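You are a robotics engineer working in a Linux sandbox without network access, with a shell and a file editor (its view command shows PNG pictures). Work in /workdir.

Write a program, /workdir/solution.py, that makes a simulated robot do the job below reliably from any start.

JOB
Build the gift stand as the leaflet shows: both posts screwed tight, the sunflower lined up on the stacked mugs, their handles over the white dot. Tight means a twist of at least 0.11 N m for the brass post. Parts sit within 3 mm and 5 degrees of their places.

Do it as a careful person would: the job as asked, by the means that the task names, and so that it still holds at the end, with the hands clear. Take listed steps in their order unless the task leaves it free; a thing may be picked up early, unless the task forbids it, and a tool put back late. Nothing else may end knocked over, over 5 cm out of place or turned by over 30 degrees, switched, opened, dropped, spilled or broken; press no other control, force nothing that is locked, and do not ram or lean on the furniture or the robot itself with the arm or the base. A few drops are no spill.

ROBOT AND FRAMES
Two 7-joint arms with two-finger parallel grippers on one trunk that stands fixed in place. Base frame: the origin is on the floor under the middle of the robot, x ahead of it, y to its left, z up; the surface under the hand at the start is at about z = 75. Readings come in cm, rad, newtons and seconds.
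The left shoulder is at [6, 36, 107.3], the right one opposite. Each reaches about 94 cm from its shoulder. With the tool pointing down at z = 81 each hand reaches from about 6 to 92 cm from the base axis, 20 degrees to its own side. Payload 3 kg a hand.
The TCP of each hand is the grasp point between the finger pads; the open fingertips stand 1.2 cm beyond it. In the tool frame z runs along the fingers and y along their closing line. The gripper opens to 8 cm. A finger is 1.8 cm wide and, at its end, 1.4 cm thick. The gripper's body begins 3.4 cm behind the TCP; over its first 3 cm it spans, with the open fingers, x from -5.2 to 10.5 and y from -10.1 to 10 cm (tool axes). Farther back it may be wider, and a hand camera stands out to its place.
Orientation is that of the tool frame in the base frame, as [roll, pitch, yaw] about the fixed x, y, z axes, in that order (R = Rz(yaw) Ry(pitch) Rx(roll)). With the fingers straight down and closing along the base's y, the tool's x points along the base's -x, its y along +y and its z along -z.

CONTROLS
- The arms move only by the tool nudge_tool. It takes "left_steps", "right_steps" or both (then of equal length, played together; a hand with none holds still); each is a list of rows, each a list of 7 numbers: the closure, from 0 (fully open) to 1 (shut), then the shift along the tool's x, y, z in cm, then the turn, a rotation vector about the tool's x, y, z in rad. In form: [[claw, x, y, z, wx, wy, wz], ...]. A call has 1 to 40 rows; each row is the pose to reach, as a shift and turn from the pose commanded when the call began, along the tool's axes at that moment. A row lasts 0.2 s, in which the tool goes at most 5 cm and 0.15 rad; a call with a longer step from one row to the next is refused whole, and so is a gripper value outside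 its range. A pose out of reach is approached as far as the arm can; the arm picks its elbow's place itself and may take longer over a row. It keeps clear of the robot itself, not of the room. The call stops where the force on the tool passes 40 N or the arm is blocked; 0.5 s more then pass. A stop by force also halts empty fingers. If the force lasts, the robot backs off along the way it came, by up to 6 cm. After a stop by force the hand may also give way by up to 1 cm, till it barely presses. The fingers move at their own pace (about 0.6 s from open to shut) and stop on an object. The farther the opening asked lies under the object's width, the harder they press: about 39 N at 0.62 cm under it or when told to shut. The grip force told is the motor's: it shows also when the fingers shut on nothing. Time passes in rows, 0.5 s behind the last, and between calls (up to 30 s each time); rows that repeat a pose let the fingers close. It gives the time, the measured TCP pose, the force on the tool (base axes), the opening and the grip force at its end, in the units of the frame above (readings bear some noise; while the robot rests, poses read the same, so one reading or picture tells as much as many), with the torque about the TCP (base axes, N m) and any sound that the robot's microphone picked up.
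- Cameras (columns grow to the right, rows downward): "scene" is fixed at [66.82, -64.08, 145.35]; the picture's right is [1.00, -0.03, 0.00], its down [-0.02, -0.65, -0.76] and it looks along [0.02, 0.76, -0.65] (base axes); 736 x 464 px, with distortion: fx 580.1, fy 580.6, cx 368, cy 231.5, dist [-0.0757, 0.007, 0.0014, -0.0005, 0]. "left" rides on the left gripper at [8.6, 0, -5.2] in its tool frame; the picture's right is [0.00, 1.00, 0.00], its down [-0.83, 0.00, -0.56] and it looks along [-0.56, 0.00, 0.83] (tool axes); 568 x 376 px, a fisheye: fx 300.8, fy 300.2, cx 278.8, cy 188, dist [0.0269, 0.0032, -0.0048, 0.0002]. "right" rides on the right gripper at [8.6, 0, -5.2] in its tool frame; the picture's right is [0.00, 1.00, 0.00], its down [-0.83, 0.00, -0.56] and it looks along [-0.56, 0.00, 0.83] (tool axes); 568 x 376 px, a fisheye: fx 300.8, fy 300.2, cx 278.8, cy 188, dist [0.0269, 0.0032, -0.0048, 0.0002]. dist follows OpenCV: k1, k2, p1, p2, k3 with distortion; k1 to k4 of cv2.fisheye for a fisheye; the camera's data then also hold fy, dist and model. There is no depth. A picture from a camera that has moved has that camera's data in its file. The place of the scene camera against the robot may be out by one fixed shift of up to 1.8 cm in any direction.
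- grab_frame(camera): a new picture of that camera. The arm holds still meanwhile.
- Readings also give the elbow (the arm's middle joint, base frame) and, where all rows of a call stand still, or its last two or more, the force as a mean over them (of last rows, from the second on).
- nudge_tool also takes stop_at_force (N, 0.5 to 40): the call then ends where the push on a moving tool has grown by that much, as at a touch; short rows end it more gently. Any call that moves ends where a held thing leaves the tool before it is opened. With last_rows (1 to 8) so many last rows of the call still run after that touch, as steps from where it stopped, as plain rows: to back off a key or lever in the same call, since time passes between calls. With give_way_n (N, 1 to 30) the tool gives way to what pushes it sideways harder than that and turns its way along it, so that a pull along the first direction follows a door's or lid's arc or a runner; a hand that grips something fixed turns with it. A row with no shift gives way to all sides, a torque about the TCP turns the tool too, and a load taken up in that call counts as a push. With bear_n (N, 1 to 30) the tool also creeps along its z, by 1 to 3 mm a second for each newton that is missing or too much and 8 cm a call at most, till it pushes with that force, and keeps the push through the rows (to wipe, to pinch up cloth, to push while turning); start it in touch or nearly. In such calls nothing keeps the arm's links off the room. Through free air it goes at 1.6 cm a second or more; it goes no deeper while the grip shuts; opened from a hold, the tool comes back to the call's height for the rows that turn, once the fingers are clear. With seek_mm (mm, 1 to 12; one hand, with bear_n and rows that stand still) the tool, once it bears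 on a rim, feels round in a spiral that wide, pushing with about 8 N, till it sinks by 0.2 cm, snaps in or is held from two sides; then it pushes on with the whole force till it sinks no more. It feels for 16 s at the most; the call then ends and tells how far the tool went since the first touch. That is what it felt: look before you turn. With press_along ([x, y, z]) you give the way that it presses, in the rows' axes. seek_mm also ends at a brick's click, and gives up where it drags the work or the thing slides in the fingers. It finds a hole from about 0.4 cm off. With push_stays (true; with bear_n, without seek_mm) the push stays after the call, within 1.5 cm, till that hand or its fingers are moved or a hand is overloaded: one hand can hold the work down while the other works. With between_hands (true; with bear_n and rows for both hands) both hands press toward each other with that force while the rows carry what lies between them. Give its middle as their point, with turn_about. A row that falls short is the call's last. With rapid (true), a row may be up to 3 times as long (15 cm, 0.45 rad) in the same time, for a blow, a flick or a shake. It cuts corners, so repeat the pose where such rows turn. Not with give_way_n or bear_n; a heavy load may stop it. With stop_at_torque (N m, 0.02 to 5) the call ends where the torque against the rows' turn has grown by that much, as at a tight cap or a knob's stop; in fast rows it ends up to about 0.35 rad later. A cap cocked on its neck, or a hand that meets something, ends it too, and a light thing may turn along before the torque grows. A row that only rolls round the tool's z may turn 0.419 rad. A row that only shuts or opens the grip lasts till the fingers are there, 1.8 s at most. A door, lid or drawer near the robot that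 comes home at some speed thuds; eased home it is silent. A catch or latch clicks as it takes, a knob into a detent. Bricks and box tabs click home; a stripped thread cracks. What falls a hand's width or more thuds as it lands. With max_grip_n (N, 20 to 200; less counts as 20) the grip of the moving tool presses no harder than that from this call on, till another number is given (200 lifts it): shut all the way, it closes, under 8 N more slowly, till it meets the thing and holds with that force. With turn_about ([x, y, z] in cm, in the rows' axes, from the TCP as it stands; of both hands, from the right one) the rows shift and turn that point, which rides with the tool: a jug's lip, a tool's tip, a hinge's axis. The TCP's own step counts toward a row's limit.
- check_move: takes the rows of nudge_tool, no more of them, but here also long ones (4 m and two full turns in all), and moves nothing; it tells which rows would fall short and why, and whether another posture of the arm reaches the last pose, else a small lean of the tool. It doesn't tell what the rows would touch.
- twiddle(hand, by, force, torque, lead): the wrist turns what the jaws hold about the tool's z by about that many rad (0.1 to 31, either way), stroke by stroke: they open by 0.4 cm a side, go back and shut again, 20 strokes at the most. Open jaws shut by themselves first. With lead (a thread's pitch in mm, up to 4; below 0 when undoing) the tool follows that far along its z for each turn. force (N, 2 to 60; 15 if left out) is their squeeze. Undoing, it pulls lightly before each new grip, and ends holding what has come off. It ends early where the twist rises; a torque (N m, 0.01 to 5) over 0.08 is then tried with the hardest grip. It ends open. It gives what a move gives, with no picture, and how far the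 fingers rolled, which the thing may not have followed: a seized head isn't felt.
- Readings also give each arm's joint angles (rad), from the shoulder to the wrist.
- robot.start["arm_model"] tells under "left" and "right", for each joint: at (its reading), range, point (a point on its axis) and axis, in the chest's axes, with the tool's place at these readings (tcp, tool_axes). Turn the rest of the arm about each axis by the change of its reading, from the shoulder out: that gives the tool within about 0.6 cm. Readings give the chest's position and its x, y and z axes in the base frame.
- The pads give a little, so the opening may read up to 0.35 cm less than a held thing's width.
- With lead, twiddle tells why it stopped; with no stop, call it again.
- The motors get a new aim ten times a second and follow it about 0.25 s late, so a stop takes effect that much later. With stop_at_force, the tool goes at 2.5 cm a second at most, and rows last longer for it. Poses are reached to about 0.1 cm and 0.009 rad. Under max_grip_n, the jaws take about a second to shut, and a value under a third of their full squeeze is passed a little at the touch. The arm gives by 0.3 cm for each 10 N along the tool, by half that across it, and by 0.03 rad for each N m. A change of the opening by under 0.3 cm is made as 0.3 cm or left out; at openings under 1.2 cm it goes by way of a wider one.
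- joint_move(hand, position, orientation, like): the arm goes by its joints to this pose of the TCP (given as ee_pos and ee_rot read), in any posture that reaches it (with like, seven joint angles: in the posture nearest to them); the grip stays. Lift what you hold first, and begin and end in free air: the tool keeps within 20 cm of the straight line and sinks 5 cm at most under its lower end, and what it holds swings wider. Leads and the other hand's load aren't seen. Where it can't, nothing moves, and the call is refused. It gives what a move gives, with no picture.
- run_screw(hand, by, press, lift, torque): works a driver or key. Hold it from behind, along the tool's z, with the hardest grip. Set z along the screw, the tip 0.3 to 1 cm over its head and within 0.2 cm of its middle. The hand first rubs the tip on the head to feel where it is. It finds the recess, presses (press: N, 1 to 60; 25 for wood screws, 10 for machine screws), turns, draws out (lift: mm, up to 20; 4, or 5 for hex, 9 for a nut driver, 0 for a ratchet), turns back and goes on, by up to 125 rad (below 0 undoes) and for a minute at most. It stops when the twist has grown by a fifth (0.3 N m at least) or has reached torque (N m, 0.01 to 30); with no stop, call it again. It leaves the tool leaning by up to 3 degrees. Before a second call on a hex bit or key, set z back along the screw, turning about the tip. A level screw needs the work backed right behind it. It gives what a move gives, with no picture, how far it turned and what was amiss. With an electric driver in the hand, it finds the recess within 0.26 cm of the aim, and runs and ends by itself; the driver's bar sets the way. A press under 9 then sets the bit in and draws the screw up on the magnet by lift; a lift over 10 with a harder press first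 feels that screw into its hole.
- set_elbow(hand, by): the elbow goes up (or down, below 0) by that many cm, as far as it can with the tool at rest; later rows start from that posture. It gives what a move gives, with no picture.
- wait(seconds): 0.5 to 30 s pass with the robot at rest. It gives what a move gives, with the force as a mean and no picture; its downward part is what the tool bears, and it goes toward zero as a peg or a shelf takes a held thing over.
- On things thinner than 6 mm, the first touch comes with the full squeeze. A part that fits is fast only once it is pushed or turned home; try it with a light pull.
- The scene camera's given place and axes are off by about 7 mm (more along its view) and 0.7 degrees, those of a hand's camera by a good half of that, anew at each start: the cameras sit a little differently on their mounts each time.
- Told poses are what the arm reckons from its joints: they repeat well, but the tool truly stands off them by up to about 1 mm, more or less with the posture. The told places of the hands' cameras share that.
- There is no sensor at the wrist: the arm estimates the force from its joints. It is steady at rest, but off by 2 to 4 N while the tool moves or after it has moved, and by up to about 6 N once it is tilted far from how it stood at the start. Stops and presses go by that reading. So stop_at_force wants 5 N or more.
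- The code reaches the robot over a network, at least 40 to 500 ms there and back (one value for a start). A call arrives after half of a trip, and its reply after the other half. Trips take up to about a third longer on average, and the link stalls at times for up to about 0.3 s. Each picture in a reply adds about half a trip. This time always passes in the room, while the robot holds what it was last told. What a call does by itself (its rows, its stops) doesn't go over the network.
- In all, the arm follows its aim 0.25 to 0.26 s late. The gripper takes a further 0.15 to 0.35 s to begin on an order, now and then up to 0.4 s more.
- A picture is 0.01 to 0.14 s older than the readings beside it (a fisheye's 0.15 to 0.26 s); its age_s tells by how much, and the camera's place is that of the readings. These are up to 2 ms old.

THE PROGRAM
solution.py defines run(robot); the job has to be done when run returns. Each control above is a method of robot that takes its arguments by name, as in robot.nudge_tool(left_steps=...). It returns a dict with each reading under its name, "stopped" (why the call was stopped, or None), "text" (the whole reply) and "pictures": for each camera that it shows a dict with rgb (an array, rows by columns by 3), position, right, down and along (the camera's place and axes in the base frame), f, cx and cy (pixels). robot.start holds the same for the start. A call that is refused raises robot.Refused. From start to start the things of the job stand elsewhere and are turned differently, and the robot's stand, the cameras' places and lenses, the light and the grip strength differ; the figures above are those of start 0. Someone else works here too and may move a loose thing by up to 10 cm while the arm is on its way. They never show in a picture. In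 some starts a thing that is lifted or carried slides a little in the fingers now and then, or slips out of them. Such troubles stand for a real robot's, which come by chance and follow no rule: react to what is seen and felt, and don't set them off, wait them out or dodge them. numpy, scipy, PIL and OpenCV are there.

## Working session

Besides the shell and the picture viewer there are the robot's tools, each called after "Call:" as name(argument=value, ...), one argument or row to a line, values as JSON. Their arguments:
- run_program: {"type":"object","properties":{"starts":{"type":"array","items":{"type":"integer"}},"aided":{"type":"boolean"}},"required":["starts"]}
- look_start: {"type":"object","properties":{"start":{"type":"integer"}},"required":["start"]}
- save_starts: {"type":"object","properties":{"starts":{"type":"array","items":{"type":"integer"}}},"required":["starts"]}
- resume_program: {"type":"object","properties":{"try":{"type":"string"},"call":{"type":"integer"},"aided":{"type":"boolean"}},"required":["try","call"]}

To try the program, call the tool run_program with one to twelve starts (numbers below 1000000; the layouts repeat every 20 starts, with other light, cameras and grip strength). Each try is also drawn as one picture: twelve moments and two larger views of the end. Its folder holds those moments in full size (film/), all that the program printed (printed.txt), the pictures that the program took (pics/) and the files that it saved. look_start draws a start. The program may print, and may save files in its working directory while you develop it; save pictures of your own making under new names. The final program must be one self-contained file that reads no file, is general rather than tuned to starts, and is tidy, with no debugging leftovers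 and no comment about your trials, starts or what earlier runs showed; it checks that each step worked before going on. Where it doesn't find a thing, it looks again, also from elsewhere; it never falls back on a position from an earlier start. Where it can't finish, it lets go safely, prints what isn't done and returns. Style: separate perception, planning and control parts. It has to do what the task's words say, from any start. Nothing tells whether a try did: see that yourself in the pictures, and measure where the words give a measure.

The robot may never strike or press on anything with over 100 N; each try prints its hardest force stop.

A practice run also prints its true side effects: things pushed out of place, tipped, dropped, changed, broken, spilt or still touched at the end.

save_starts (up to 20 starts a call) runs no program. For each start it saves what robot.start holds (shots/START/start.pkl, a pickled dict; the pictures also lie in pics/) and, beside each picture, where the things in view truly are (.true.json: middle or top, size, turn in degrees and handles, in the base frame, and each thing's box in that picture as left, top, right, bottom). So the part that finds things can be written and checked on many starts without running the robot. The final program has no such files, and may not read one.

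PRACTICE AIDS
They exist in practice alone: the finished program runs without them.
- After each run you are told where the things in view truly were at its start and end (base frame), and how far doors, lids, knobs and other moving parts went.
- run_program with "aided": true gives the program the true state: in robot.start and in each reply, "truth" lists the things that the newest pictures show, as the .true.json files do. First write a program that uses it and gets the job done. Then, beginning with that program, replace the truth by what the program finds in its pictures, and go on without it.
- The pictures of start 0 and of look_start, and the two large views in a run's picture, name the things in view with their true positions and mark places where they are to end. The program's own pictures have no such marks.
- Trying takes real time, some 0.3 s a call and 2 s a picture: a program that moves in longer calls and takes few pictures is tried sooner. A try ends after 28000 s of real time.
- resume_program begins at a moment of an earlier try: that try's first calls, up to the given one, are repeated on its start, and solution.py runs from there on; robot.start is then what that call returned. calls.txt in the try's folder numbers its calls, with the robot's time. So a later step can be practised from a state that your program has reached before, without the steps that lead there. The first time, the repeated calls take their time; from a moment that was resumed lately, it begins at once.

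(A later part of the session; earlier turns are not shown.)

View /workdir/runs/027_start0/film.png

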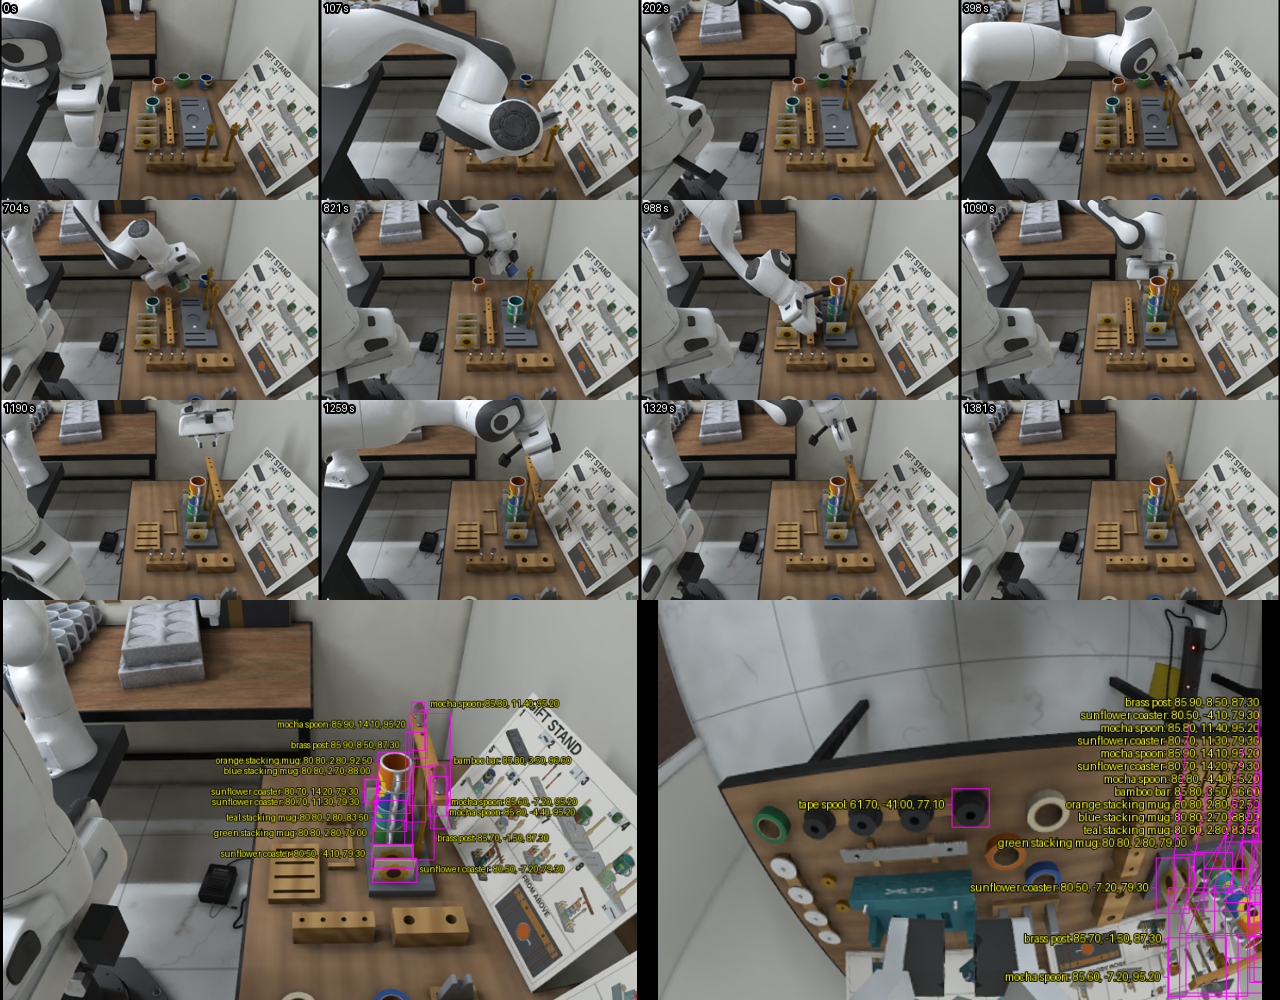

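```bash
cd /workdir && awk -F'[# ]' '$2>=425' runs/027_start1/log.txt | cut -c1-220 | grep -v "stand 0\.[5-9]"
```

```text
#426 972s resting coaster 4 1.01 [63.14  5.92 75.39 -0.09  0.33  0.05] moved [-0.05  0.05  0.    0.19  0.15  0.27] TRUE [63.2, 5.9, 78.9] yaw 90.0 tilt 90 z [75.4, 82.4]
#427 974s     r 1 c0.82  [56.22, 6.02, 84.85] F [3.4, -1.1, -0.6] T [-0.11, 0.29, -0.04] w 1.43 
#428 976s     r 10 c0.82 {'stop_at_force': 8.0} [60.28, 5.9, 81.92] F [1.2, 0.0, 0.0] T [-0.13, 0.2, -0.08] w 1.43 
#429 977s     r 1 c1.00  [60.27, 5.91, 81.92] F [1.4, 0.2, 0.0] T [-0.13, 0.21, -0.09] w 0.44 
#430 979s     r 6 c1.00 {'stop_at_force': 15.0} [60.29, 5.94, 84.41] F [1.9, -0.3, -1.4] T [0.0, 0.18, -0.02] w 0.44 
#430 979s put coaster 4 r az0 p55U w0.5 s2.1 [80.44  0.86 75.77  0.    0.    0.23] w 0.44
#432 984s     r 15 c1.00  [77.67, 0.77, 84.5] F [3.3, -0.9, -0.9] T [0.02, 0.19, 0.11] w 0.44 
#435 985s held coaster 4 0.70 [80.6   0.83 78.02  0.26 -0.3   0.36] moved [-0.    0.03 -0.    0.21 -0.06  0.28] TRUE [80.6, 0.8, 81.6] yaw 15.0 tilt 90 z [78.0, 85.1]
#436 990s     r 3 c1.00 {'stop_at_force': 6.0} [77.56, 0.89, 83.83] F [2.4, -0.6, 0.5] T [-0.1, 0.34, -0.03] w 0.44 
#437 992s     r 19 c1.00 {'stop_at_force': 6.0} [77.56, 0.92, 83.42] F [2.1, -1.5, 2.2] T [-0.13, 0.28, -0.06] w 0.44 stopped in row 9 (right hand): force
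#438 997s     r 2 c1.00 {'bear_n': 8.0, 'press_along': [-0.8201671377549782, -0.0036465226642269873, 0.5721123744678714], 'seek_mm': 4} [76.89, 0.99, 82.32] F [4.0, -0.5, 1.8] T [-0.08, 0.29, 0.02] w 0.44 stopped in row 
#438 997s lower True dz 0.14 F [4.0, -0.5, 1.8]
#439 998s     r 1 c0.88  [76.89, 0.99, 82.32] F [4.6, -0.7, 0.5] T [-0.08, 0.36, 0.02] w 1.03 
#440 1001s     r 11 c0.88 {'stop_at_force': 10.0} [72.79, 0.95, 85.21] F [3.2, 0.2, -0.9] T [-0.1, 0.32, -0.07] w 1.03 
#443 1002s released coaster 4 0.65 off [-0.03  0.01  0.08  0.44 -0.06 -0.42] TRUE [80.3, 0.9, 79.9] yaw 0.0 tilt 90 z [75.8, 83.9]
#443 1002s STEP coaster 1 cpu 440
#443 1002s approach coaster 3 r az91 p20D w7.0 s2.4
#444 1006s     r 1 c0.00  [72.8, 0.95, 85.18] F [3.2, 0.2, -1.0] T [-0.1, 0.32, -0.07] w 8.01 
#446 1012s     r 22 c0.00  [63.23, 0.83, 86.21] F [2.2, -1.7, -0.8] T [0.05, 0.24, 0.2] w 8.01 
#448 1013s resting coaster 3 0.71 [63.17  2.74 75.39  0.33  0.33  0.57] moved [-0.03  0.16  0.    0.57  0.05  0.5 ] TRUE [63.2, 2.6, 78.9] yaw 90.0 tilt 90 z [75.4, 82.4]
#449 1014s     r 1 c0.00  [63.24, 0.94, 86.22] F [1.7, -1.6, -1.3] T [0.05, 0.12, 0.23] w 8.01 
#450 1017s     r 10 c0.00 {'stop_at_force': 8.0} [63.24, 2.61, 81.49] F [0.2, -0.8, -0.5] T [0.1, 0.1, -0.04] w 8.01 
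#451 1019s     r 1 c1.00  [63.2, 2.64, 81.48] F [0.1, -0.5, -0.5] T [0.08, 0.14, -0.05] w 6.95 
#452 1020s     r 6 c1.00 {'stop_at_force': 15.0} [63.24, 2.59, 84.01] F [0.1, 0.1, -2.5] T [-0.06, 0.04, -0.04] w 6.95 
#452 1020s put coaster 3 r az90 p20D w7.0 s2.1 [80.44 -2.05 75.66  0.    0.    0.1 ] w 6.95
#454 1025s     r 15 c1.00  [80.47, -2.12, 83.92] F [-0.1, -0.1, -1.7] T [0.0, -0.02, 0.06] w 6.95 
#457 1026s held coaster 3 0.68 [80.49 -1.99 77.85  0.31  0.08 -0.1 ] moved [ 0.02  0.06  0.01 -0.03  0.1  -0.2 ] TRUE [80.5, -2.1, 81.3] yaw 0.0 tilt 90 z [77.8, 84.8]
#458 1030s     r 2 c1.00 {'stop_at_force': 6.0} [80.44, -2.13, 83.42] F [-0.1, 0.2, -0.3] T [0.05, 0.05, 0.04] w 6.95 
#459 1035s     r 19 c1.00 {'stop_at_force': 6.0} [80.48, -2.07, 81.87] F [0.7, -0.1, 0.9] T [-0.06, 0.07, 0.07] w 6.95 stopped in row 19 (right hand): force
#459 1035s lower True dz 0.02 F [0.7, -0.1, 0.9]
#460 1036s     r 1 c0.03  [80.48, -2.07, 81.87] F [0.6, -0.7, 0.5] T [-0.08, 0.05, 0.05] w 7.74 
#461 1039s     r 10 c0.03 {'stop_at_force': 10.0} [80.5, -3.73, 86.56] F [-0.3, -0.7, -0.2] T [0.07, -0.02, 0.02] w 7.74 
#464 1040s released coaster 3 0.71 off [ 0.05 -0.01 -0.01 -0.48  0.32  0.53] TRUE [80.5, -2.1, 79.3] yaw 90.0 tilt 90 z [75.8, 82.8]
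#464 1040s STEP coaster 1 cpu 448
#464 1040s approach coaster 1 l az-91 p10D w7.0 s2.5
#466 1048s     r 20 c0.03  [45.97, -40.95, 105.94] F [1.1, 0.3, -1.6] T [-0.01, 0.19, -0.02] w 7.74 
#467 1049s     l 1 c0.00  [46.02, 40.95, 106.02] F [1.4, 0.7, 0.0] T [-0.1, 0.03, -0.13] w 7.99 
#469 1054s     l 19 c0.00  [63.24, -3.16, 86.55] F [0.8, 1.6, 0.1] T [-0.22, 0.1, -0.09] w 7.99 
#471 1055s resting coaster 1 0.75 [63.14 -4.17 75.4  -0.25  0.34 -0.4 ] moved [-0.05 -0.21  0.   -0.71  0.29 -0.18] TRUE [63.2, -4.0, 78.9] yaw 90.0 tilt 90 z [75.4, 82.4]
#472 1056s     l 1 c0.00  [63.23, -3.29, 86.51] F [0.8, 1.0, 0.1] T [-0.17, 0.13, -0.08] w 7.99 
#473 1059s     l 10 c0.00 {'stop_at_force': 8.0} [63.18, -4.16, 81.56] F [1.6, 1.4, 0.0] T [-0.1, 0.06, 0.02] w 7.99 
#474 1061s     l 1 c1.00  [63.19, -4.12, 81.55] F [1.0, 1.4, 0.1] T [-0.1, 0.02, -0.06] w 6.95 
#475 1062s     l 6 c1.00 {'stop_at_force': 15.0} [63.18, -4.16, 84.11] F [0.5, 0.6, -1.0] T [-0.01, -0.07, -0.15] w 6.89 
#475 1062s put coaster 1 l az-90 p10D w7.0 s2.5 [80.49 19.24 75.77  0.    0.   -0.1 ] w 6.89
#477 1069s     l 22 c1.00  [80.52, 19.24, 84.77] F [-4.5, 0.9, 10.8] T [0.02, 0.25, -0.09] w 6.89 
#477 1069s SHORT [0.65 0.  ] ['left_joint angles: [0.182, 0.942, 0.014, 1.208, 0.176, 0.972, -1.478]', 'right_joint angles: [-1.192, -0.766, 0.949, 2.501, 0.644, 1.227, -1.695]', "left joints allow a turn about the tool'
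#477 1069s MISHAP the left arm was stopped on its way
#477 1069s put coaster 1 l az-92 p10D w7.0 s2.5 [63.16 -4.17 75.4  -0.25  0.32 -0.44] w 6.89
#479 1075s     l 22 c1.00  [62.77, -4.0, 84.33] F [-0.2, 0.4, 1.3] T [0.05, -0.04, -0.08] w 6.89 stopped in row 22 (left hand): the force on the tool passed its limit at 40 N (the readings are from after the stop); the c
#479 1075s MISHAP the left arm was stopped on its way
#480 1076s     l 8 c1.00 {'stop_at_force': 6.0} [62.78, -3.96, 84.33] F [0.6, 0.0, 0.6] T [0.15, -0.02, -0.11] w 6.89 stopped in row 2 (left hand): force
#481 1078s     l 1 c0.01  [62.77, -3.96, 84.32] F [0.7, -0.2, 0.0] T [0.11, 0.05, -0.12] w 7.9 
#482 1080s     l 11 c0.01 {'stop_at_force': 10.0} [62.81, -4.01, 89.36] F [0.3, 1.3, -1.1] T [-0.23, 0.0, -0.17] w 7.9 
#484 1085s     l 18 c0.01  [46.14, 41.01, 106.23] F [0.9, 0.7, -0.1] T [-0.01, -0.04, -0.11] w 7.9 
```

```bash
cd /workdir && cat src/e_scene.py; cat dev/see.py dev/putv.py
```

```text
# ======================================================================================
# Perception: finding the kit
# ======================================================================================

TABLE_GUESS = np.array([76.0, 0.0, 75.0])
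TABLE_REACH = (24, 42)
MOUNT_FREEDOM = freedom((0.4, 0.4, 0.8), 0.01)
SCENE_FREEDOM = freedom(1.0, 0.012)
POSE_FREEDOM = freedom(0.06, 0.001)


def sweep(views, shape, frame, reach, span, step):
    """Guesses for a thing that rests within a reach and a turn of a pose."""
    frames = spins(frame, span, min(0.25, (step + step ** 2) / shape.radius))
    return guesses(views, shape, frames, lattice(reach, step), step)


def settle(views, thing, tilt=0.0):
    fit([(view, thing) for view in views], {thing: on_level(thing.frame, tilt=tilt)})
    return support(views, thing)


def candidates(views, thing, reach, span=np.pi, count=6):
    """Where the pictures may show a thing around its resting pose, as (support, thing), the best first."""
    others = surface_of(other for other in views[0].things.values() if other.name != thing.name)

    def free(frame, reach, span, step):
        return (guess for guess in sweep(views, thing.shape, frame, reach, span, step)
                if separation(thing.at(guess[1]), others, 0) > -0.75)

    pool = list(itertools.islice(free(thing.frame, reach, span, 0.8), 10 * count))
    for nearby, keep in ((1.3, 3 * count), (3.5, count)):
        finer = [next(free(frame, nearby, min(span, 1.5 / thing.shape.radius), 0.25), (-1, frame))
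                 for _, frame in pool]
        pool = []
        for guess in best_first(finer):
            if len(pool) < keep and all(gap(guess[1], frame)[0] > 1 for _, frame in pool):
                pool.append(guess)
    found = [thing.at(frame) for _, frame in pool]
    return best_first([(settle(views, other), other) for other in found])


def hue_of(views, mug):
    """The hue of a mug's inner wall, in degrees."""
    wall = apply(mug.frame, circle((0, 0, 4.0), 4.6, 24)["centre"])
    colours = []
    for view in views:
        seen = view.sees(wall, mug.name) & (np.sum((apply(mug.frame, 4 * Z) - wall) * (view.eye - wall), 1) > 0)
        colours += list(view.sample(view.project(wall)[None])[0][seen])
    return cv2.cvtColor(np.float32([[np.median(colours or [ANY], axis=0)]]), cv2.COLOR_RGB2HSV)[0, 0, 0]


def find_handle(views, mug):
    """Turns a mug about its axis if its handle shows better elsewhere; one that should show and doesn't counts less."""
    def evidence(frame):
        return np.sum(hits(views, Thing(mug.name, HANDLE, frame), 3) - 0.55)

    frames = spins(mug.frame, np.pi, 0.05, mug.frame[:3, 2])
    mug.frame = max(frames, key=lambda frame: evidence(frame) + 2 * (gap(frame, mug.frame)[1] < 0.01))


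def find_base(views):
    return candidates(views, Thing("base", BASE, upright(TABLE_GUESS + BASE_HEIGHT * Z)), TABLE_REACH)[0][1]


def calibrate(views, base):
    """Fits the hand cameras' mounts and the base to the base's and the finger pads' edges; tells whether they fit."""
    mounts = {view.mount: MOUNT_FREEDOM for view in views}
    pads = [(View(view.picture, view.tool, view.mount, [], {}), Thing("pads", PADS, view.tool)) for view in views]
    base.frame = next(sweep(views, BASE, base.frame, 4, 0.1, 0.6))[1]
    pairs = [(view, base) for view in views]
    fit(pairs, {**mounts, base: on_level(base.frame)}, (14, 14, 12, 10, 8, 6, 5, 4, 3))
    loose = {**mounts, base: freedom(1, (0.001, 0.001, 0.05)), **{view.offset: POSE_FREEDOM for view in views}}
    fit(pairs, loose, (3, 2, 2))
    for view in views:
        view.offset.frame = pose()
    fit(pairs + pads, loose, (8, 6, 5, 4, 3, 2, 2, 2))
    if support(views, base) > 0.6:
        return True
    for item in (*mounts, *(view.offset for view in views)):
        item.frame = pose()
    return False


def track_stand(views, base):
    """Refits the base with what is on it as the first view sees it, and brings the other views in line.

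    Gives the share of the stand's visible outline that the first view bears out.
    """
    stand = [base, *(thing for thing in views[0].things.values() if thing.carrier is base)]

    def refit(frame):
        base.frame = frame
        loose = {base: freedom((0.3, 0.3, 0.05), (0.0005, 0.0005, 0.02)),
                 **{view.offset: freedom(0.15, 0.001) for view in views[1:]}}
        fit([(view, thing) for view in views for thing in stand], loose, (8, 6, 4, 3, 2, 2))
        base.frame = upright(base.position, yaw_of(base.frame))
        found = np.concatenate([hits(views[:1], thing) for thing in stand])
        return (found.sum() + 10) / (len(found) + 20), base.frame

    score, frame = refit(base.frame)
    if score < 0.4:
        whole = Shape(BASE.solids, BASE.outline, *(moved(thing.shape.outline, thing.local) for thing in stand[1:]))
        elsewhere = itertools.islice(sweep(views, whole, frame, 11, 0.6, 0.5), 3)
        other = best_first([refit(guess) for _, guess in elsewhere])[0]
        score, frame = other if other[0] > 0.6 else refit(frame)
    base.frame = frame
    return score


def find_rack(views, things, name, middle):
    """Adds a rack, and those of its missing parts that show in it."""
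    shape, kind, part_shape, places = RACKS[name]
    if name not in things:
        filled = Shape(shape.solids, shape.outline, *(moved(part_shape.outline[::3], pose(at)) for at in places))
        score, rack = candidates(views, Thing(name, filled, middle), TABLE_REACH, np.pi / 2)[0]
        if score < 0.4:
            return
        things[name] = Thing(name, shape, rack.frame)
    missing = [part for part in (f"{kind} {n + 1}" for n in range(len(places))) if part not in things]
    frames = [things[name].frame @ pose(at) for at in places]
    frames = [frame for frame in frames
              if all(gap(frame, other.frame)[0] > 1 for other in things.values() if other.shape is part_shape)]
    if missing:
        parts = [Thing(f"place {n}", part_shape, frame) for n, frame in enumerate(frames)]
        things.update({part.name: part for part in parts})
        scores = [settle(views, part, 0.03) for part in parts]
        for part in parts:
            del things[part.name]
        shown = [part for score, part in zip(scores, parts) if score > max(0.3, sorted(scores)[-len(missing)] - 1e-6)]
        things.update({part: Thing(part, part_shape, found.frame) for part, found in zip(missing, shown)})


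def mugs_near(views, mug, reach):
    """The mugs that show around a resting pose, as (support, mug) named by their hues, the best first."""
    found = []
    for score, other in candidates(views, mug, reach, 0):
        if score > 0.3:
            find_handle(views, other)
        score, hue = settle(views, other), hue_of(views, other)
        other.name = min(MUG_HUES, key=lambda name: abs(wrap(hue - MUG_HUES[name], 360)))
        found.append((score, other))
    return best_first(found)


def bars_near(views, frame, table, reach):
    """Where the bar may lie around a pose, on the table or on its rest, as (support, bar), the best first."""
    frames = [shifted(frame, (table + height - frame[2, 3]) * Z) for height in (0, 1.2)]
    return best_first([found for at in frames for found in candidates(views, Thing("bar", BAR, at), reach, np.pi / 2)])


def find_kit(views, things):
    """Adds what the views show of the kit and is not yet among the things; the base must be there."""
    base = things["base"]
    table = base.position[2] - BASE_HEIGHT
    middle = upright([*TABLE_GUESS[:2], table])
    for name in RACKS:
        find_rack(views, things, name, middle)
    if not all(name in things for name in MUG_HUES):
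        for score, mug in mugs_near(views, Thing("mug", MUG, middle), TABLE_REACH):
            if score > 0.5:
                things.setdefault(mug.name, mug)
    if "bar" not in things:
        score, bar = bars_near(views, middle, table, TABLE_REACH)[0]
        if score > 0.7:
            things["bar"] = bar
    if "rest" not in things:
        score, rest = candidates(views, Thing("rest", BAR_REST, middle), TABLE_REACH)[0]
        if score > 0.8:
            things["rest"] = rest
        elif "bar" in things and things["bar"].position[2] > table + 0.6:
            things["rest"] = Thing("rest", Shape([block(6, 16, -1.2, 0)]), things["bar"].frame)
    if "leaflet" not in things:
        behind = pose(base.position + [18, 0, -BASE_HEIGHT], rot(Y * LEAFLET_LEAN))
        score, leaflet = candidates(views, Thing("leaflet", LEAFLET, behind), (10, 20), 0.35)[0]
        if score > 0.5:
            things["leaflet"] = leaflet


def track_resting(views, part, reach=1.5):
    """Refits a part that stands near where it is thought to be; gives its support."""
    span = 0.2 * (part.shape is BAR)
    rivals = [part, *(part.at(frame) for _, frame in
                      itertools.islice(sweep(views, part.shape, part.frame, reach, span, 0.15), 3))]
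    tilt = 0.0 if part.shape in (MUG, BAR) else 0.03
    score, best = best_first([(settle(views, rival, tilt) + 0.03 * (rival is part), rival) for rival in rivals])[0]
    part.frame = best.frame
    if part.shape is MUG:
        find_handle(views, part)
        score = settle(views, part)
    return score


def track_held(views, part):
    """Refits a part in the fingers of the hand that took the first view, where it may have slid; gives its support."""
    tool = views[0].tool

    def refit(frame, shift, turn):
        rival = part.at(frame)
        loose = freedom((shift, 0.08, shift), (0.015, turn, 0.015), inverse(frame) @ tool)
        fit([(view, rival) for view in views], {rival: loose}, (6, 4, 3, 2, 2, 2))
        return support(views, rival), rival

    frames = spins(part.frame, 0.5, 0.25 / part.shape.radius, tool[:3, 1], tool[:3, 3])
    slid = guesses(views, part.shape, frames, lattice(1.6, 0.15, tool[:3, 0], tool[:3, 2]), 0.15)
    still = refit(part.frame, 0.08, 0.01)
    other = best_first([refit(frame, 0.3, 0.05) for _, frame in itertools.islice(slid, 4)])[0]
    score, best = other if other[0] > still[0] + 0.1 else still
    part.frame = best.frame
    return score


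def track_released(views, part, expected):
    """Refits a part that was let go, and has stayed or settled into an expected pose; gives its support."""
    rivals = [part.at(expected), part.at(part.frame)]
    for rival in rivals:
        fit([(view, rival) for view in views], {rival: freedom(0.15, (0.02, 0.02, 0.05))}, (6, 4, 3, 2, 2))
    score, best = best_first([(support(views, rival) + 0.03 * (rival is rivals[0]), rival) for rival in rivals])[0]
    part.frame = best.frame
    if part.shape is MUG:
        find_handle(views, part)
        settle(views, part)
    return score
# see.py run call... [-s scale] : raw pictures of saved views
from rep import *
a=sys.argv[2:]; cs=calls(sys.argv[1]); ims=[]
for n in a:
    v=vload(sys.argv[1],min(cs,key=lambda c:abs(c-int(n)))); ims.append(cv2.resize(bgr(v.image),(568,376)))
sheet(ims,2 if len(ims)<5 else 3)
# putv.py run call [call...] : redo the look over the seat (hand view at call, scene view at the next) and draw the result
from rep import *
def pair(r,n):
    cs=calls(r); i=cs.index(min(cs,key=lambda c:abs(c-n))); v=vload(r,cs[i]); W=v.things
    vs=[v]+([vload(r,cs[i+1],W)] if i+1<len(cs) and cs[i+1]==cs[i]+1 else [])
    for k in v.S['riding']: W[k].ride(W['base'])
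    ld=v.S['hands'][v.cam]['load']
    return vs,W,(W[ld[0]] if ld else None)
if __name__=='__main__':
  ims=[]
  for a in sys.argv[2:]:
    vs,W,p=pair(sys.argv[1],int(a)); B=W['base']; b0=B.frame
    s=track_stand(vs,B); print(a,'stand %.2f'%s,tw(B.frame),tw(inverse(b0)@B.frame)[:3],end=' ')
    if p: f=p.frame; s=track_held(vs,p); print(p.name,'%.2f'%s,tw(p.frame),tw(inverse(f)@p.frame),end='')
    print()
    for v in vs: ims.append(overlay(v,[t for t in W.values() if t is p or t is B or t.carrier is B],crop='all' if v.cam=='scene' else False,size=(568,376)))
  sheet(ims,4 if len(ims)>6 else 2 if len(ims)<5 else 3)
```

```bash
cd /workdir && awk -F'[# ]' '$2>=372 && $2<=440' runs/027_start2/log.txt | cut -c1-200 | grep -v "stand 0\.[5-9]" | grep -v "s     [lr] .*c0"; echo; awk -F'[# ]' '$2>=540 && $2<=612' runs/027_start2/log.txt | cut -c1-200 | grep -v "stand 0\.[5-9]"
```

```text
#374 866s     l 1 c1.00  [62.17, 21.35, 79.06] F [0.5, -2.4, -1.6] T [0.27, 0.07, -0.03] w 5.38 
#375 867s     l 5 c1.00 {'stop_at_force': 15.0} [62.22, 21.34, 81.02] F [0.8, -0.8, -4.7] T [0.28, 0.07, 0.16] w 5.38 
#375 867s put orange mug l az39 p42U w5.5 s2.0 [ 80.65   3.51  89.92  -0.    -0.   -90.72] w 5.38
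#377 872s     l 14 c1.00  [80.57, 3.47, 95.5] F [1.4, -1.5, -4.0] T [0.17, -0.17, -0.16] w 5.38 
#380 873s held orange mug 0.92 [ 80.65   3.52  91.41   0.02  -0.29 -90.54] moved [ 0.02 -0.02  0.04  0.01 -0.12  0.  ] TRUE [80.7, 2.7, 94.0] yaw -90.0 tilt 0 z [91.5, 96.5]
#381 879s     l 3 c1.00 {'stop_at_force': 6.0} [80.58, 3.42, 94.83] F [-1.0, -0.9, -4.1] T [0.05, -0.39, -0.18] w 5.38 
#382 882s     l 15 c1.00 {'stop_at_force': 6.0} [80.59, 3.41, 94.06] F [0.2, 0.4, 0.0] T [-0.12, -0.08, -0.13] w 5.38 stopped in row 12 (left hand): force
#382 882s lower True dz 0.08 F [0.2, 0.4, 0.0]
#387 887s released orange mug 0.94 off [ 0.65  0.24  0.05 -0.03 -0.41 43.69] TRUE [80.7, 2.7, 92.5] yaw -91.0 tilt 0 z [90.0, 95.0]
#387 887s MISHAP the orange mug sits off its place
#387 887s STEP orange mug cpu 376
#387 887s approach orange mug l az3 p52U w5.5 s2.1
#392 902s resting orange mug 0.91 [ 80.73   3.52  89.91  -0.32  -0.27 -46.32] moved [-0.01  0.05  0.    0.   -0.    0.59] TRUE [80.7, 2.7, 92.5] yaw -91.0 tilt 0 z [90.0, 95.0]
#395 911s MISHAP the fingers met something on their way to the orange mug
#395 911s STEP orange mug cpu 383
#395 911s approach orange mug l az12 p15U w5.5 s2.3
#399 920s resting orange mug 0.73 [  80.72    3.75   89.92    0.14   -0.62 -179.25] moved [  -0.17    0.15    0.     -0.03   -0.02 -132.93] TRUE [81.0, 3.0, 92.5] yaw -78.0 tilt 0 z [90.0, 95.0]
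#399 920s MISHAP the orange mug lies otherwise than planned
#399 920s STEP orange mug cpu 391
#399 920s approach orange mug l az10 p30U w5.5 s2.4
#403 939s resting orange mug 0.84 [ 80.71   3.75  89.92  -0.32   0.38 126.34] moved [  0.01  -0.     0.    -0.     0.   -54.41] TRUE [81.0, 3.0, 92.5] yaw -78.0 tilt 0 z [90.0, 95.0]
#403 939s MISHAP the orange mug lies otherwise than planned
#403 939s STEP orange mug cpu 407
#403 939s approach orange mug r az-14 p30U w5.5 s2.4
#411 970s resting orange mug 0.87 [ 80.77   3.76  89.93  -0.25  -0.36 -80.75] moved [ -0.03  -0.06   0.     0.     0.01 152.9 ] TRUE [81.0, 3.0, 92.5] yaw -78.0 tilt 0 z [90.0, 95.0]
#411 970s MISHAP the orange mug lies otherwise than planned
#411 970s STEP orange mug cpu 423
#411 970s approach orange mug r az-21 p52U w5.5 s1.9
#415 980s resting orange mug 0.92 [ 80.79   3.76  89.93  -0.24  -0.36 -78.31] moved [-0.    0.02  0.    0.02  0.    2.44] TRUE [81.0, 3.0, 92.5] yaw -78.0 tilt 0 z [90.0, 95.0]
#418 989s     r 1 c1.00  [79.98, 4.04, 94.28] F [1.1, 1.2, 1.3] T [0.09, 0.22, -0.25] w 5.45 
#419 991s     r 5 c1.00 {'stop_at_force': 15.0} [80.07, 4.06, 96.22] F [1.4, 1.6, -0.6] T [-0.02, 0.2, -0.25] w 5.45 
#419 991s put orange mug r az-31 p52U w5.5 s1.9 [ 80.65   3.5   89.87  -0.    -0.   -90.6 ] w 5.45
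#421 992s     r 3 c1.00  [79.87, 3.95, 95.8] F [0.5, 1.8, -1.6] T [-0.04, 0.2, -0.18] w 5.45 
#424 994s held orange mug 0.83 [ 80.59   3.54  91.48  -0.04  -0.11 -90.02] moved [-0.01 -0.01  0.03  0.12  0.05  0.67] TRUE [80.6, 2.7, 94.0] yaw -90.0 tilt 0 z [91.5, 96.5]
#425 999s     r 3 c1.00 {'stop_at_force': 6.0} [79.98, 4.0, 95.21] F [0.0, 1.6, -0.3] T [0.04, 0.16, -0.14] w 5.45 
#426 1002s     r 15 c1.00 {'stop_at_force': 6.0} [79.98, 3.99, 94.3] F [0.5, 0.9, 2.2] T [0.15, 0.32, -0.19] w 5.45 stopped in row 13 (right hand): force
#426 1002s lower True dz 0.10 F [0.5, 0.9, 2.2]
#431 1008s released orange mug 1.00 off [-0.02  0.    0.08  0.08 -0.22 -0.45] TRUE [80.7, 2.7, 92.5] yaw -91.0 tilt 0 z [90.0, 95.0]
#431 1008s STEP coaster 1 cpu 437
#431 1008s approach coaster 1 l az1 p45U w0.5 s1.9
#438 1030s resting coaster 1 0.86 [63.21 -8.89 75.34  0.35 -0.21  0.1 ] moved [-0.    0.05 -0.   -0.07 -0.01 -0.08] TRUE [63.2, -8.9, 78.9] yaw -90.0 tilt 90 z [75.4, 82.4]

#540 1220s     l 11 c0.03 {'stop_at_force': 10.0} [80.61, 14.78, 86.64] F [-1.6, -0.4, -3.2] T [-0.03, -0.17, 0.03] w 7.84 
#543 1221s released coaster 3 0.83 off [-0.03 -0.03 -0.    0.29  0.08  0.34] TRUE [80.6, 14.1, 79.3] yaw 90.0 tilt 90 z [75.8, 82.8]
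#543 1221s STEP bar cpu 476
#543 1221s approach bar l az-90 p40U w2.4 s2.1
#544 1226s     l 1 c0.50  [80.61, 14.79, 86.65] F [-1.7, -0.4, -3.0] T [-0.02, -0.2, 0.0] w 4.05 
#546 1230s     l 17 c0.50  [74.8, 16.68, 86.03] F [-1.1, -3.2, -2.0] T [0.23, -0.22, 0.13] w 4.05 
#547 1234s     l 14 c0.50  [71.46, 17.82, 81.65] F [-1.2, -2.0, -0.3] T [0.12, -0.28, 0.18] w 4.05 
#549 1235s resting bar 1.03 [71.55  3.54 76.12  0.    0.    0.2 ] moved [0.06 0.07 0.   0.   0.   0.15] TRUE [71.5, 3.5, 76.8] yaw -90.0 tilt 0 z [76.2, 77.4]
#550 1237s     l 1 c0.50  [71.41, 17.91, 81.6] F [-1.8, -2.3, -1.1] T [0.07, -0.26, 0.21] w 4.05 
#551 1240s     l 11 c0.50 {'stop_at_force': 8.0} [71.47, 14.7, 77.82] F [-0.5, -0.4, -2.8] T [-0.07, -0.31, 0.11] w 4.05 
#552 1241s     l 1 c1.00  [71.45, 14.71, 77.8] F [-0.7, -0.4, -2.9] T [-0.05, -0.32, 0.13] w 2.37 
#553 1243s     l 5 c1.00 {'stop_at_force': 15.0} [71.44, 14.7, 79.8] F [-0.7, -3.5, -4.0] T [0.25, -0.12, 0.27] w 2.37 
#553 1243s put bar l az-84 p40U w2.4 s1.6 [85.71  3.43 96.07 -0.03 -6.   -0.62] w 2.37
#555 1247s     l 15 c1.00  [85.58, 14.5, 100.22] F [-0.3, -1.9, -2.3] T [0.11, -0.26, 0.07] w 2.37 
#558 1248s held bar 0.62 [85.64  3.38 98.6   0.19 -6.07 -0.57] moved [-0.02  0.03  0.06  0.06 -0.14 -0.13] TRUE [85.6, 3.3, 99.2] yaw -91.0 tilt 6 z [98.5, 100.0]
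#559 1255s     l 3 c1.00 {'stop_at_force': 6.0} [85.7, 14.58, 99.54] F [-0.7, -2.2, -2.8] T [0.16, -0.33, 0.12] w 2.37 
#560 1259s     l 20 c1.00 {'stop_at_force': 6.0} [85.73, 14.7, 97.35] F [-0.9, -2.6, 2.0] T [-0.02, -0.2, 0.01] w 2.37 
#560 1259s lower True dz -0.30 F [-0.9, -2.6, 2.0]
#561 1261s     l 1 c0.50  [85.73, 14.68, 97.14] F [-1.1, -3.5, -3.1] T [0.12, -0.21, 0.0] w 3.96 
#562 1263s     l 10 c0.50 {'stop_at_force': 10.0} [85.37, 17.88, 100.97] F [-1.3, -4.0, -0.4] T [0.41, -0.35, 0.08] w 3.96 
#565 1265s stand 0.49 [82.19  3.57 76.95  0.    0.   -0.28] TRUE [82.1, 3.5, 76.6] yaw -91.0 tilt 0 z [75.0, 78.2]
#565 1265s released bar 0.70 off [-0.03 -0.08  0.04  0.31 -0.45 -0.38] TRUE [85.7, 3.4, 96.6] yaw -91.0 tilt 0 z [96.0, 97.2]
#565 1265s STEP spoon 1 cpu 484
#565 1265s approach spoon 1 r az3 p24D w0.4 s1.7
#567 1272s     l 17 c0.50  [46.01, 40.99, 106.0] F [-0.8, -0.5, -1.3] T [0.13, 0.01, 0.08] w 3.96 
#568 1274s     r 1 c0.78  [45.99, -40.95, 106.04] F [2.1, -0.1, 0.1] T [-0.03, 0.22, -0.04] w 1.84 
#570 1278s     r 13 c0.78  [62.65, -17.18, 89.46] F [0.9, 0.6, -0.1] T [-0.02, 0.14, -0.05] w 1.84 
#572 1279s resting spoon 1 0.87 [ 64.77 -16.94  75.32   0.94   2.09  -0.28] moved [-0.01 -0.13  0.   -0.93  0.66  0.44] TRUE [64.9, -17.0, 80.6] yaw -90.0 tilt 2 z [75.4, 85.8]
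#573 1281s     r 1 c0.78  [62.77, -17.15, 89.47] F [0.6, 0.6, -0.6] T [-0.11, 0.09, 0.02] w 1.84 
#574 1283s     r 11 c0.78 {'stop_at_force': 8.0} [64.76, -17.01, 84.87] F [1.1, 1.3, 0.8] T [-0.13, 0.23, -0.01] w 1.84 
#575 1284s     r 1 c1.00  [64.77, -17.08, 84.89] F [1.4, -0.3, 0.7] T [-0.21, 0.22, -0.1] w 0.35 
#576 1288s     r 12 c1.00 {'stop_at_force': 15.0} [64.76, -16.99, 90.38] F [1.6, 2.1, -1.2] T [-0.15, 0.18, -0.13] w 0.32 
#576 1288s put spoon 1 r az-0 p25D w0.4 s2.1 [85.75 -4.45 89.95  0.    0.   -0.28] w 0.32
#578 1292s     r 16 c1.00  [85.37, -4.37, 107.89] F [1.3, 2.0, 0.7] T [-0.28, 0.26, -0.08] w 0.32 
#581 1294s held spoon 1 0.64 [85.81 -4.42 98.37 -0.18 -0.35 -0.34] moved [ 0.06 -0.05  0.07 -0.26 -0.16 -0.  ] TRUE [85.7, -4.4, 103.6] yaw -90.0 tilt 1 z [98.4, 108.8]
#582 1298s     r 3 c1.00 {'stop_at_force': 6.0} [85.37, -4.49, 107.14] F [0.5, 2.2, -0.2] T [-0.23, 0.16, -0.05] w 0.32 
#583 1306s     r 40 c1.00 {'stop_at_force': 6.0} [85.38, -4.54, 99.34] F [0.7, -0.1, 3.9] T [0.08, 0.18, 0.03] w 0.32 
#584 1307s     r 1 c1.00 {'stop_at_force': 6.0} [85.39, -4.52, 99.3] F [0.9, -1.1, 4.1] T [0.04, 0.18, 0.02] w 0.32 
#584 1307s lower True dz -0.09 F [0.9, -1.1, 4.1]
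#585 1310s     r 1 c0.89  [85.37, -4.46, 99.35] F [1.0, 0.2, 0.4] T [0.1, 0.1, 0.04] w 0.87 
#586 1312s     r 11 c0.89 {'stop_at_force': 10.0} [83.18, -4.47, 103.46] F [-0.4, 2.2, -0.9] T [-0.1, 0.01, -0.13] w 0.87 
#589 1314s released spoon 1 0.61 off [ 0.04  0.18  0.12 -0.53  0.59  0.05] TRUE [85.7, -4.4, 95.2] yaw -90.0 tilt 0 z [90.0, 100.4]
#589 1314s STEP spoon 1 cpu 491
#589 1314s approach spoon 4 r az7 p23D w0.4 s1.8
#590 1318s     r 1 c0.78  [83.19, -4.48, 103.43] F [-0.5, 2.1, -0.8] T [-0.08, 0.0, -0.13] w 1.77 
#592 1321s     r 9 c0.78  [72.65, -17.39, 89.46] F [0.9, 2.0, 0.5] T [-0.1, 0.21, -0.13] w 1.77 
#594 1322s resting spoon 4 0.56 [ 74.72 -16.82  75.32   1.54   2.33   3.72] moved [0.11 0.04 0.   0.05 0.43 0.1 ] TRUE [74.8, -17.0, 80.6] yaw -90.0 tilt 2 z [75.4, 85.8]
#595 1324s     r 1 c0.78  [72.78, -17.3, 89.48] F [1.1, 1.6, 1.0] T [-0.08, 0.26, -0.05] w 1.77 
#596 1327s     r 11 c0.78 {'stop_at_force': 8.0} [74.72, -17.05, 84.86] F [0.8, 0.9, 1.3] T [-0.02, 0.15, 0.13] w 1.77 
#597 1328s     r 1 c1.00  [74.72, -17.08, 84.86] F [1.0, -0.2, 0.8] T [-0.15, 0.15, 0.04] w 0.32 
#598 1331s     r 12 c1.00 {'stop_at_force': 15.0} [74.75, -17.11, 90.39] F [-0.1, 1.1, -0.6] T [-0.08, -0.09, 0.06] w 0.32 
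#598 1331s put spoon 4 r az-0 p25D w0.4 s1.6 [85.71 -7.28 89.89  0.    0.   -0.27] w 0.32
#600 1335s     r 12 c1.00  [85.25, -7.2, 107.72] F [0.6, 0.0, -0.6] T [-0.04, 0.01, 0.0] w 0.32 
#603 1336s held spoon 4 0.62 [85.58 -7.23 98.26  0.1   0.16  0.06] moved [-0.1  -0.02  0.04  0.01  0.34 -0.02] TRUE [85.5, -7.2, 103.5] yaw -90.0 tilt 1 z [98.3, 108.7]
#604 1340s     r 3 c1.00 {'stop_at_force': 6.0} [85.37, -7.27, 107.09] F [1.7, 0.8, 0.7] T [-0.05, 0.29, -0.02] w 0.32 
#605 1349s     r 40 c1.00 {'stop_at_force': 6.0} [85.37, -7.24, 98.94] F [1.6, 1.0, 2.2] T [-0.09, 0.23, -0.07] w 0.32 
#606 1350s     r 1 c1.00 {'stop_at_force': 6.0} [85.35, -7.23, 98.9] F [1.6, 1.0, 2.4] T [-0.08, 0.23, -0.07] w 0.32 
#606 1350s lower True dz -0.45 F [1.6, 1.0, 2.4]
#607 1351s     r 1 c0.89  [85.34, -7.25, 98.76] F [0.1, 0.9, 1.0] T [-0.06, 0.08, 0.02] w 1.15 
#608 1354s     r 11 c0.89 {'stop_at_force': 10.0} [83.22, -7.07, 103.26] F [0.8, 3.8, -1.4] T [-0.03, 0.09, 0.05] w 1.15 
#611 1356s stand 0.48 [82.18  3.49 76.83  0.    0.   -0.39] TRUE [82.1, 3.5, 76.6] yaw -91.0 tilt 0 z [75.0, 78.2]
#611 1356s released spoon 4 0.17 off [-0.02  0.02 -0.5   0.19 -0.11  0.5 ] TRUE [84.9, -4.5, 97.4] yaw -94.0 tilt 11 z [92.0, 102.7]
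#611 1356s MISHAP the spoon 4 did not stay where it was put
#612 1362s     r 13 c0.89 {'stop_at_force': 10.0} [83.23, -7.23, 109.28] F [2.7, 1.6, -1.1] T [-0.03, 0.27, -0.11] w 1.15 
```

```bash
cd /workdir && for r in 027_start0 027_start5 027_start10; do echo $r; grep -A9 "held spoon" runs/$r/log.txt | grep "held\|lower\|c0.89\|released" | cut -c1-170 | sed 's/{.*}//; s/T \[[^]]*\]//'; done
```

```text
027_start0
#577 1219s held spoon 1 0.54 [85.65 -4.45 98.48  0.15  0.58 -0.58] moved [-0.12 -0.02  0.09 -0.04  0.41 -0.01] TRUE [85.8, -4.5, 103.6] yaw -91.0 tilt 0 z [98.4, 108.8]
#579 1232s lower True dz -0.02 F [-1.6, -0.1, 3.1]
#580 1233s     r 1 c0.89  [85.53, -4.48, 99.32] F [-1.4, 0.0, 1.6]  w 0.85 
#581 1236s     r 11 c0.89  [83.37, -4.4, 103.84] F [-1.4, 1.3, -0.4]  w 0.85 
#584 1237s released spoon 1 0.61 off [ 0.02  0.08  0.1  -0.34  0.89  0.08] TRUE [85.8, -4.4, 95.2] yaw -91.0 tilt 0 z [90.0, 100.4]
#598 1259s held spoon 4 0.61 [85.6  -7.17 98.33  0.31  0.4  -0.31] moved [-0.13 -0.01  0.02  0.23  0.37 -0.03] TRUE [85.6, -7.2, 103.5] yaw -90.0 tilt 0 z [98.3, 108.7]
#601 1273s lower True dz -0.54 F [-3.2, 0.2, 1.5]
#602 1274s     r 1 c0.89  [85.48, -7.15, 98.87] F [-3.9, 0.8, 0.9]  w 0.85 
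#603 1277s     r 11 c0.89  [83.35, -7.11, 103.37] F [-2.4, -0.1, 0.3]  w 0.85 
#606 1278s released spoon 4 0.82 off [ 0.18 -0.    0.09  0.03 -0.19  0.15] TRUE [85.8, -7.2, 95.2] yaw -90.0 tilt 0 z [90.0, 100.4]
#622 1310s held spoon 3 0.76 [85.74 11.49 98.48 -0.3   0.37 -0.42] moved [-0.17 -0.05  0.14 -0.12  0.38 -0.01] TRUE [85.8, 11.6, 103.5] yaw -90.0 tilt 1 z [98.3, 108.8]
#624 1323s lower True dz 0.13 F [1.3, -0.9, 2.8]
#625 1324s     l 1 c0.89  [85.77, 11.6, 99.62] F [1.4, -1.0, 2.2]  w 0.85 
#626 1327s     l 11 c0.89  [83.61, 11.55, 104.12] F [0.6, -0.7, 0.4]  w 0.85 
#629 1329s released spoon 3 0.81 off [-0.03  0.12  0.07  0.07  0.18  0.3 ] TRUE [85.8, 11.6, 95.2] yaw -90.0 tilt 0 z [90.0, 100.4]
#643 1354s held spoon 2 0.72 [85.86 14.11 98.44 -0.26  0.11 -0.28] moved [-0.1  -0.06  0.11 -0.35  0.19 -0.  ] TRUE [85.8, 14.2, 103.5] yaw -90.0 tilt 1 z [98.3, 108.7]
#646 1367s lower True dz -0.45 F [0.5, -0.4, 4.4]
#647 1369s     l 1 c0.89  [85.66, 14.12, 98.94] F [0.9, -1.5, 2.6]  w 0.85 
#648 1372s     l 11 c0.89  [83.57, 14.13, 103.41] F [0.8, -0.9, -0.1]  w 0.85 
#651 1373s released spoon 2 0.69 off [-0.03 -0.02  0.07 -0.5   0.41  0.14] TRUE [85.9, 14.1, 95.2] yaw -90.0 tilt 0 z [90.0, 100.4]
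#653 1381s     l 17 c0.89  [45.93, 41.06, 105.87] F [1.6, -0.3, 0.6]  w 0.85 
027_start5
#559 1206s held spoon 3 0.74 [85.74 -4.58 98.27 -0.07 -0.06  0.18] moved [-0.02 -0.02  0.09 -0.04  0.15 -0.01] TRUE [85.7, -4.5, 103.5] yaw -90.0 tilt 0 z [98.3, 108.7]
#562 1220s lower True dz -0.06 F [1.3, -1.1, 6.4]
#563 1222s     r 1 c0.89  [85.48, -4.44, 99.25] F [1.7, -0.6, 0.3]  w 0.88 
#564 1225s     r 11 c0.89  [83.31, -4.52, 103.32] F [1.7, -0.2, 0.6]  w 0.88 
#567 1226s released spoon 3 0.77 off [ 0.01  0.13  0.09 -0.22  0.51  0.01] TRUE [85.7, -4.3, 95.2] yaw -90.0 tilt 0 z [90.0, 100.4]
#581 1250s held spoon 1 0.59 [85.6  -7.22 98.32  0.16  0.56  0.07] moved [-0.11 -0.02  0.07  0.03  0.42 -0.02] TRUE [85.6, -7.2, 103.5] yaw -90.0 tilt 0 z [98.3, 108.7]
#584 1264s lower True dz -0.49 F [1.1, 0.0, 3.3]
#585 1269s     r 1 c0.89  [85.4, -7.21, 98.82] F [1.2, -0.7, 1.6]  w 1.19 
#586 1272s     r 10 c0.89  [83.25, -7.15, 103.36] F [1.2, -0.1, 1.0]  w 0.88 stopped in row 10 (right hand): the held thing lef
#589 1273s released spoon 1 0.76 off [-0.07  0.11  0.03  0.09  0.21  0.01] TRUE [85.6, -7.1, 95.2] yaw -57.0 tilt 0 z [90.0, 100.4]
#605 1305s held spoon 4 0.71 [85.14 11.54 98.09  0.03 -2.59  0.22] moved [-0.44 -0.04 -0.16 -0.14 -2.73  0.01] TRUE [85.1, 11.6, 103.5] yaw -90.0 tilt 0 z [98.3, 108.7]
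#610 1310s held spoon 4 0.73 [85.56 11.6  98.33  0.23  0.26  0.11] moved [-0.01  0.02  0.    0.19  0.1   0.01] TRUE [85.9, 11.6, 103.8] yaw -90.0 tilt 3 z [98.5, 109.0]
#612 1323s lower True dz -0.26 F [-0.3, 0.0, 3.1]
#613 1325s     l 1 c0.89  [86.1, 11.59, 99.44] F [0.5, -0.1, 2.7]  w 0.88 
#614 1328s     l 11 c0.89  [83.27, 11.59, 103.48] F [0.3, -0.5, 1.3]  w 0.88 
#617 1329s released spoon 4 0.64 off [ 0.15  0.03  0.08 -0.25  0.33 -0.01] TRUE [85.9, 11.6, 95.2] yaw -90.0 tilt 0 z [90.0, 100.4]
#631 1352s held spoon 2 0.76 [85.63 14.17 98.43  0.01  0.54 -0.51] moved [-0.16 -0.02  0.12  0.19  0.52 -0.04] TRUE [85.7, 14.2, 103.6] yaw -90.0 tilt 0 z [98.4, 108.8]
#634 1366s lower True dz -0.48 F [-0.5, -0.1, 4.3]
#635 1367s     l 1 c0.89  [85.54, 14.29, 98.86] F [-0.5, 0.4, 3.1]  w 0.92 
#636 1370s     l 11 c0.89  [83.43, 14.35, 103.3] F [0.4, -0.8, 1.3]  w 0.88 
#639 1372s released spoon 2 0.78 off [ 0.08  0.06  0.06 -0.09  0.37  0.  ] TRUE [85.7, 14.3, 95.2] yaw -88.0 tilt 0 z [90.0, 100.4]
#641 1378s     l 17 c0.89  [46.02, 40.99, 105.95] F [2.5, -0.2, 1.4]  w 0.88 
027_start10
#551 1299s held spoon 3 0.58 [85.76 -4.54 98.31  0.27 -0.03 -0.59] moved [ 0.04 -0.    0.02  0.18 -0.11 -0.02] TRUE [85.7, -4.5, 103.5] yaw -91.0 tilt 0 z [98.3, 108.7]
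#553 1313s lower True dz -0.09 F [-2.2, 0.6, 1.0]
#554 1315s     r 1 c0.89  [85.42, -4.49, 99.34] F [-1.9, 0.6, -2.4]  w 0.87 
#555 1318s     r 11 c0.89  [83.35, -4.5, 103.88] F [-2.5, 0.1, -3.1]  w 0.87 
#558 1320s released spoon 3 0.71 off [ 0.12  0.02  0.06 -0.24  0.5   0.17] TRUE [85.7, -4.5, 95.2] yaw -91.0 tilt 0 z [90.0, 100.4]
#572 1344s held spoon 1 0.72 [85.64 -7.32 98.29  0.45  0.21 -1.02] moved [-0.05 -0.01  0.03  0.37  0.17 -0.05] TRUE [85.6, -7.3, 103.5] yaw -91.0 tilt 0 z [98.3, 108.7]
#575 1358s lower True dz -0.50 F [-2.0, -0.4, 0.1]
#576 1360s     r 1 c0.89  [85.28, -7.27, 98.8] F [-0.9, 0.1, -1.5]  w 1.15 
#577 1363s     r 11 c0.89  [83.24, -7.25, 103.4] F [-2.0, 0.3, -1.8]  w 1.17 
#580 1365s released spoon 1 0.32 off [ 0.11 -0.16 -0.04  1.79 -0.04 -0.2 ] TRUE [85.2, -4.5, 97.2] yaw -93.0 tilt 11 z [91.9, 102.5]
```

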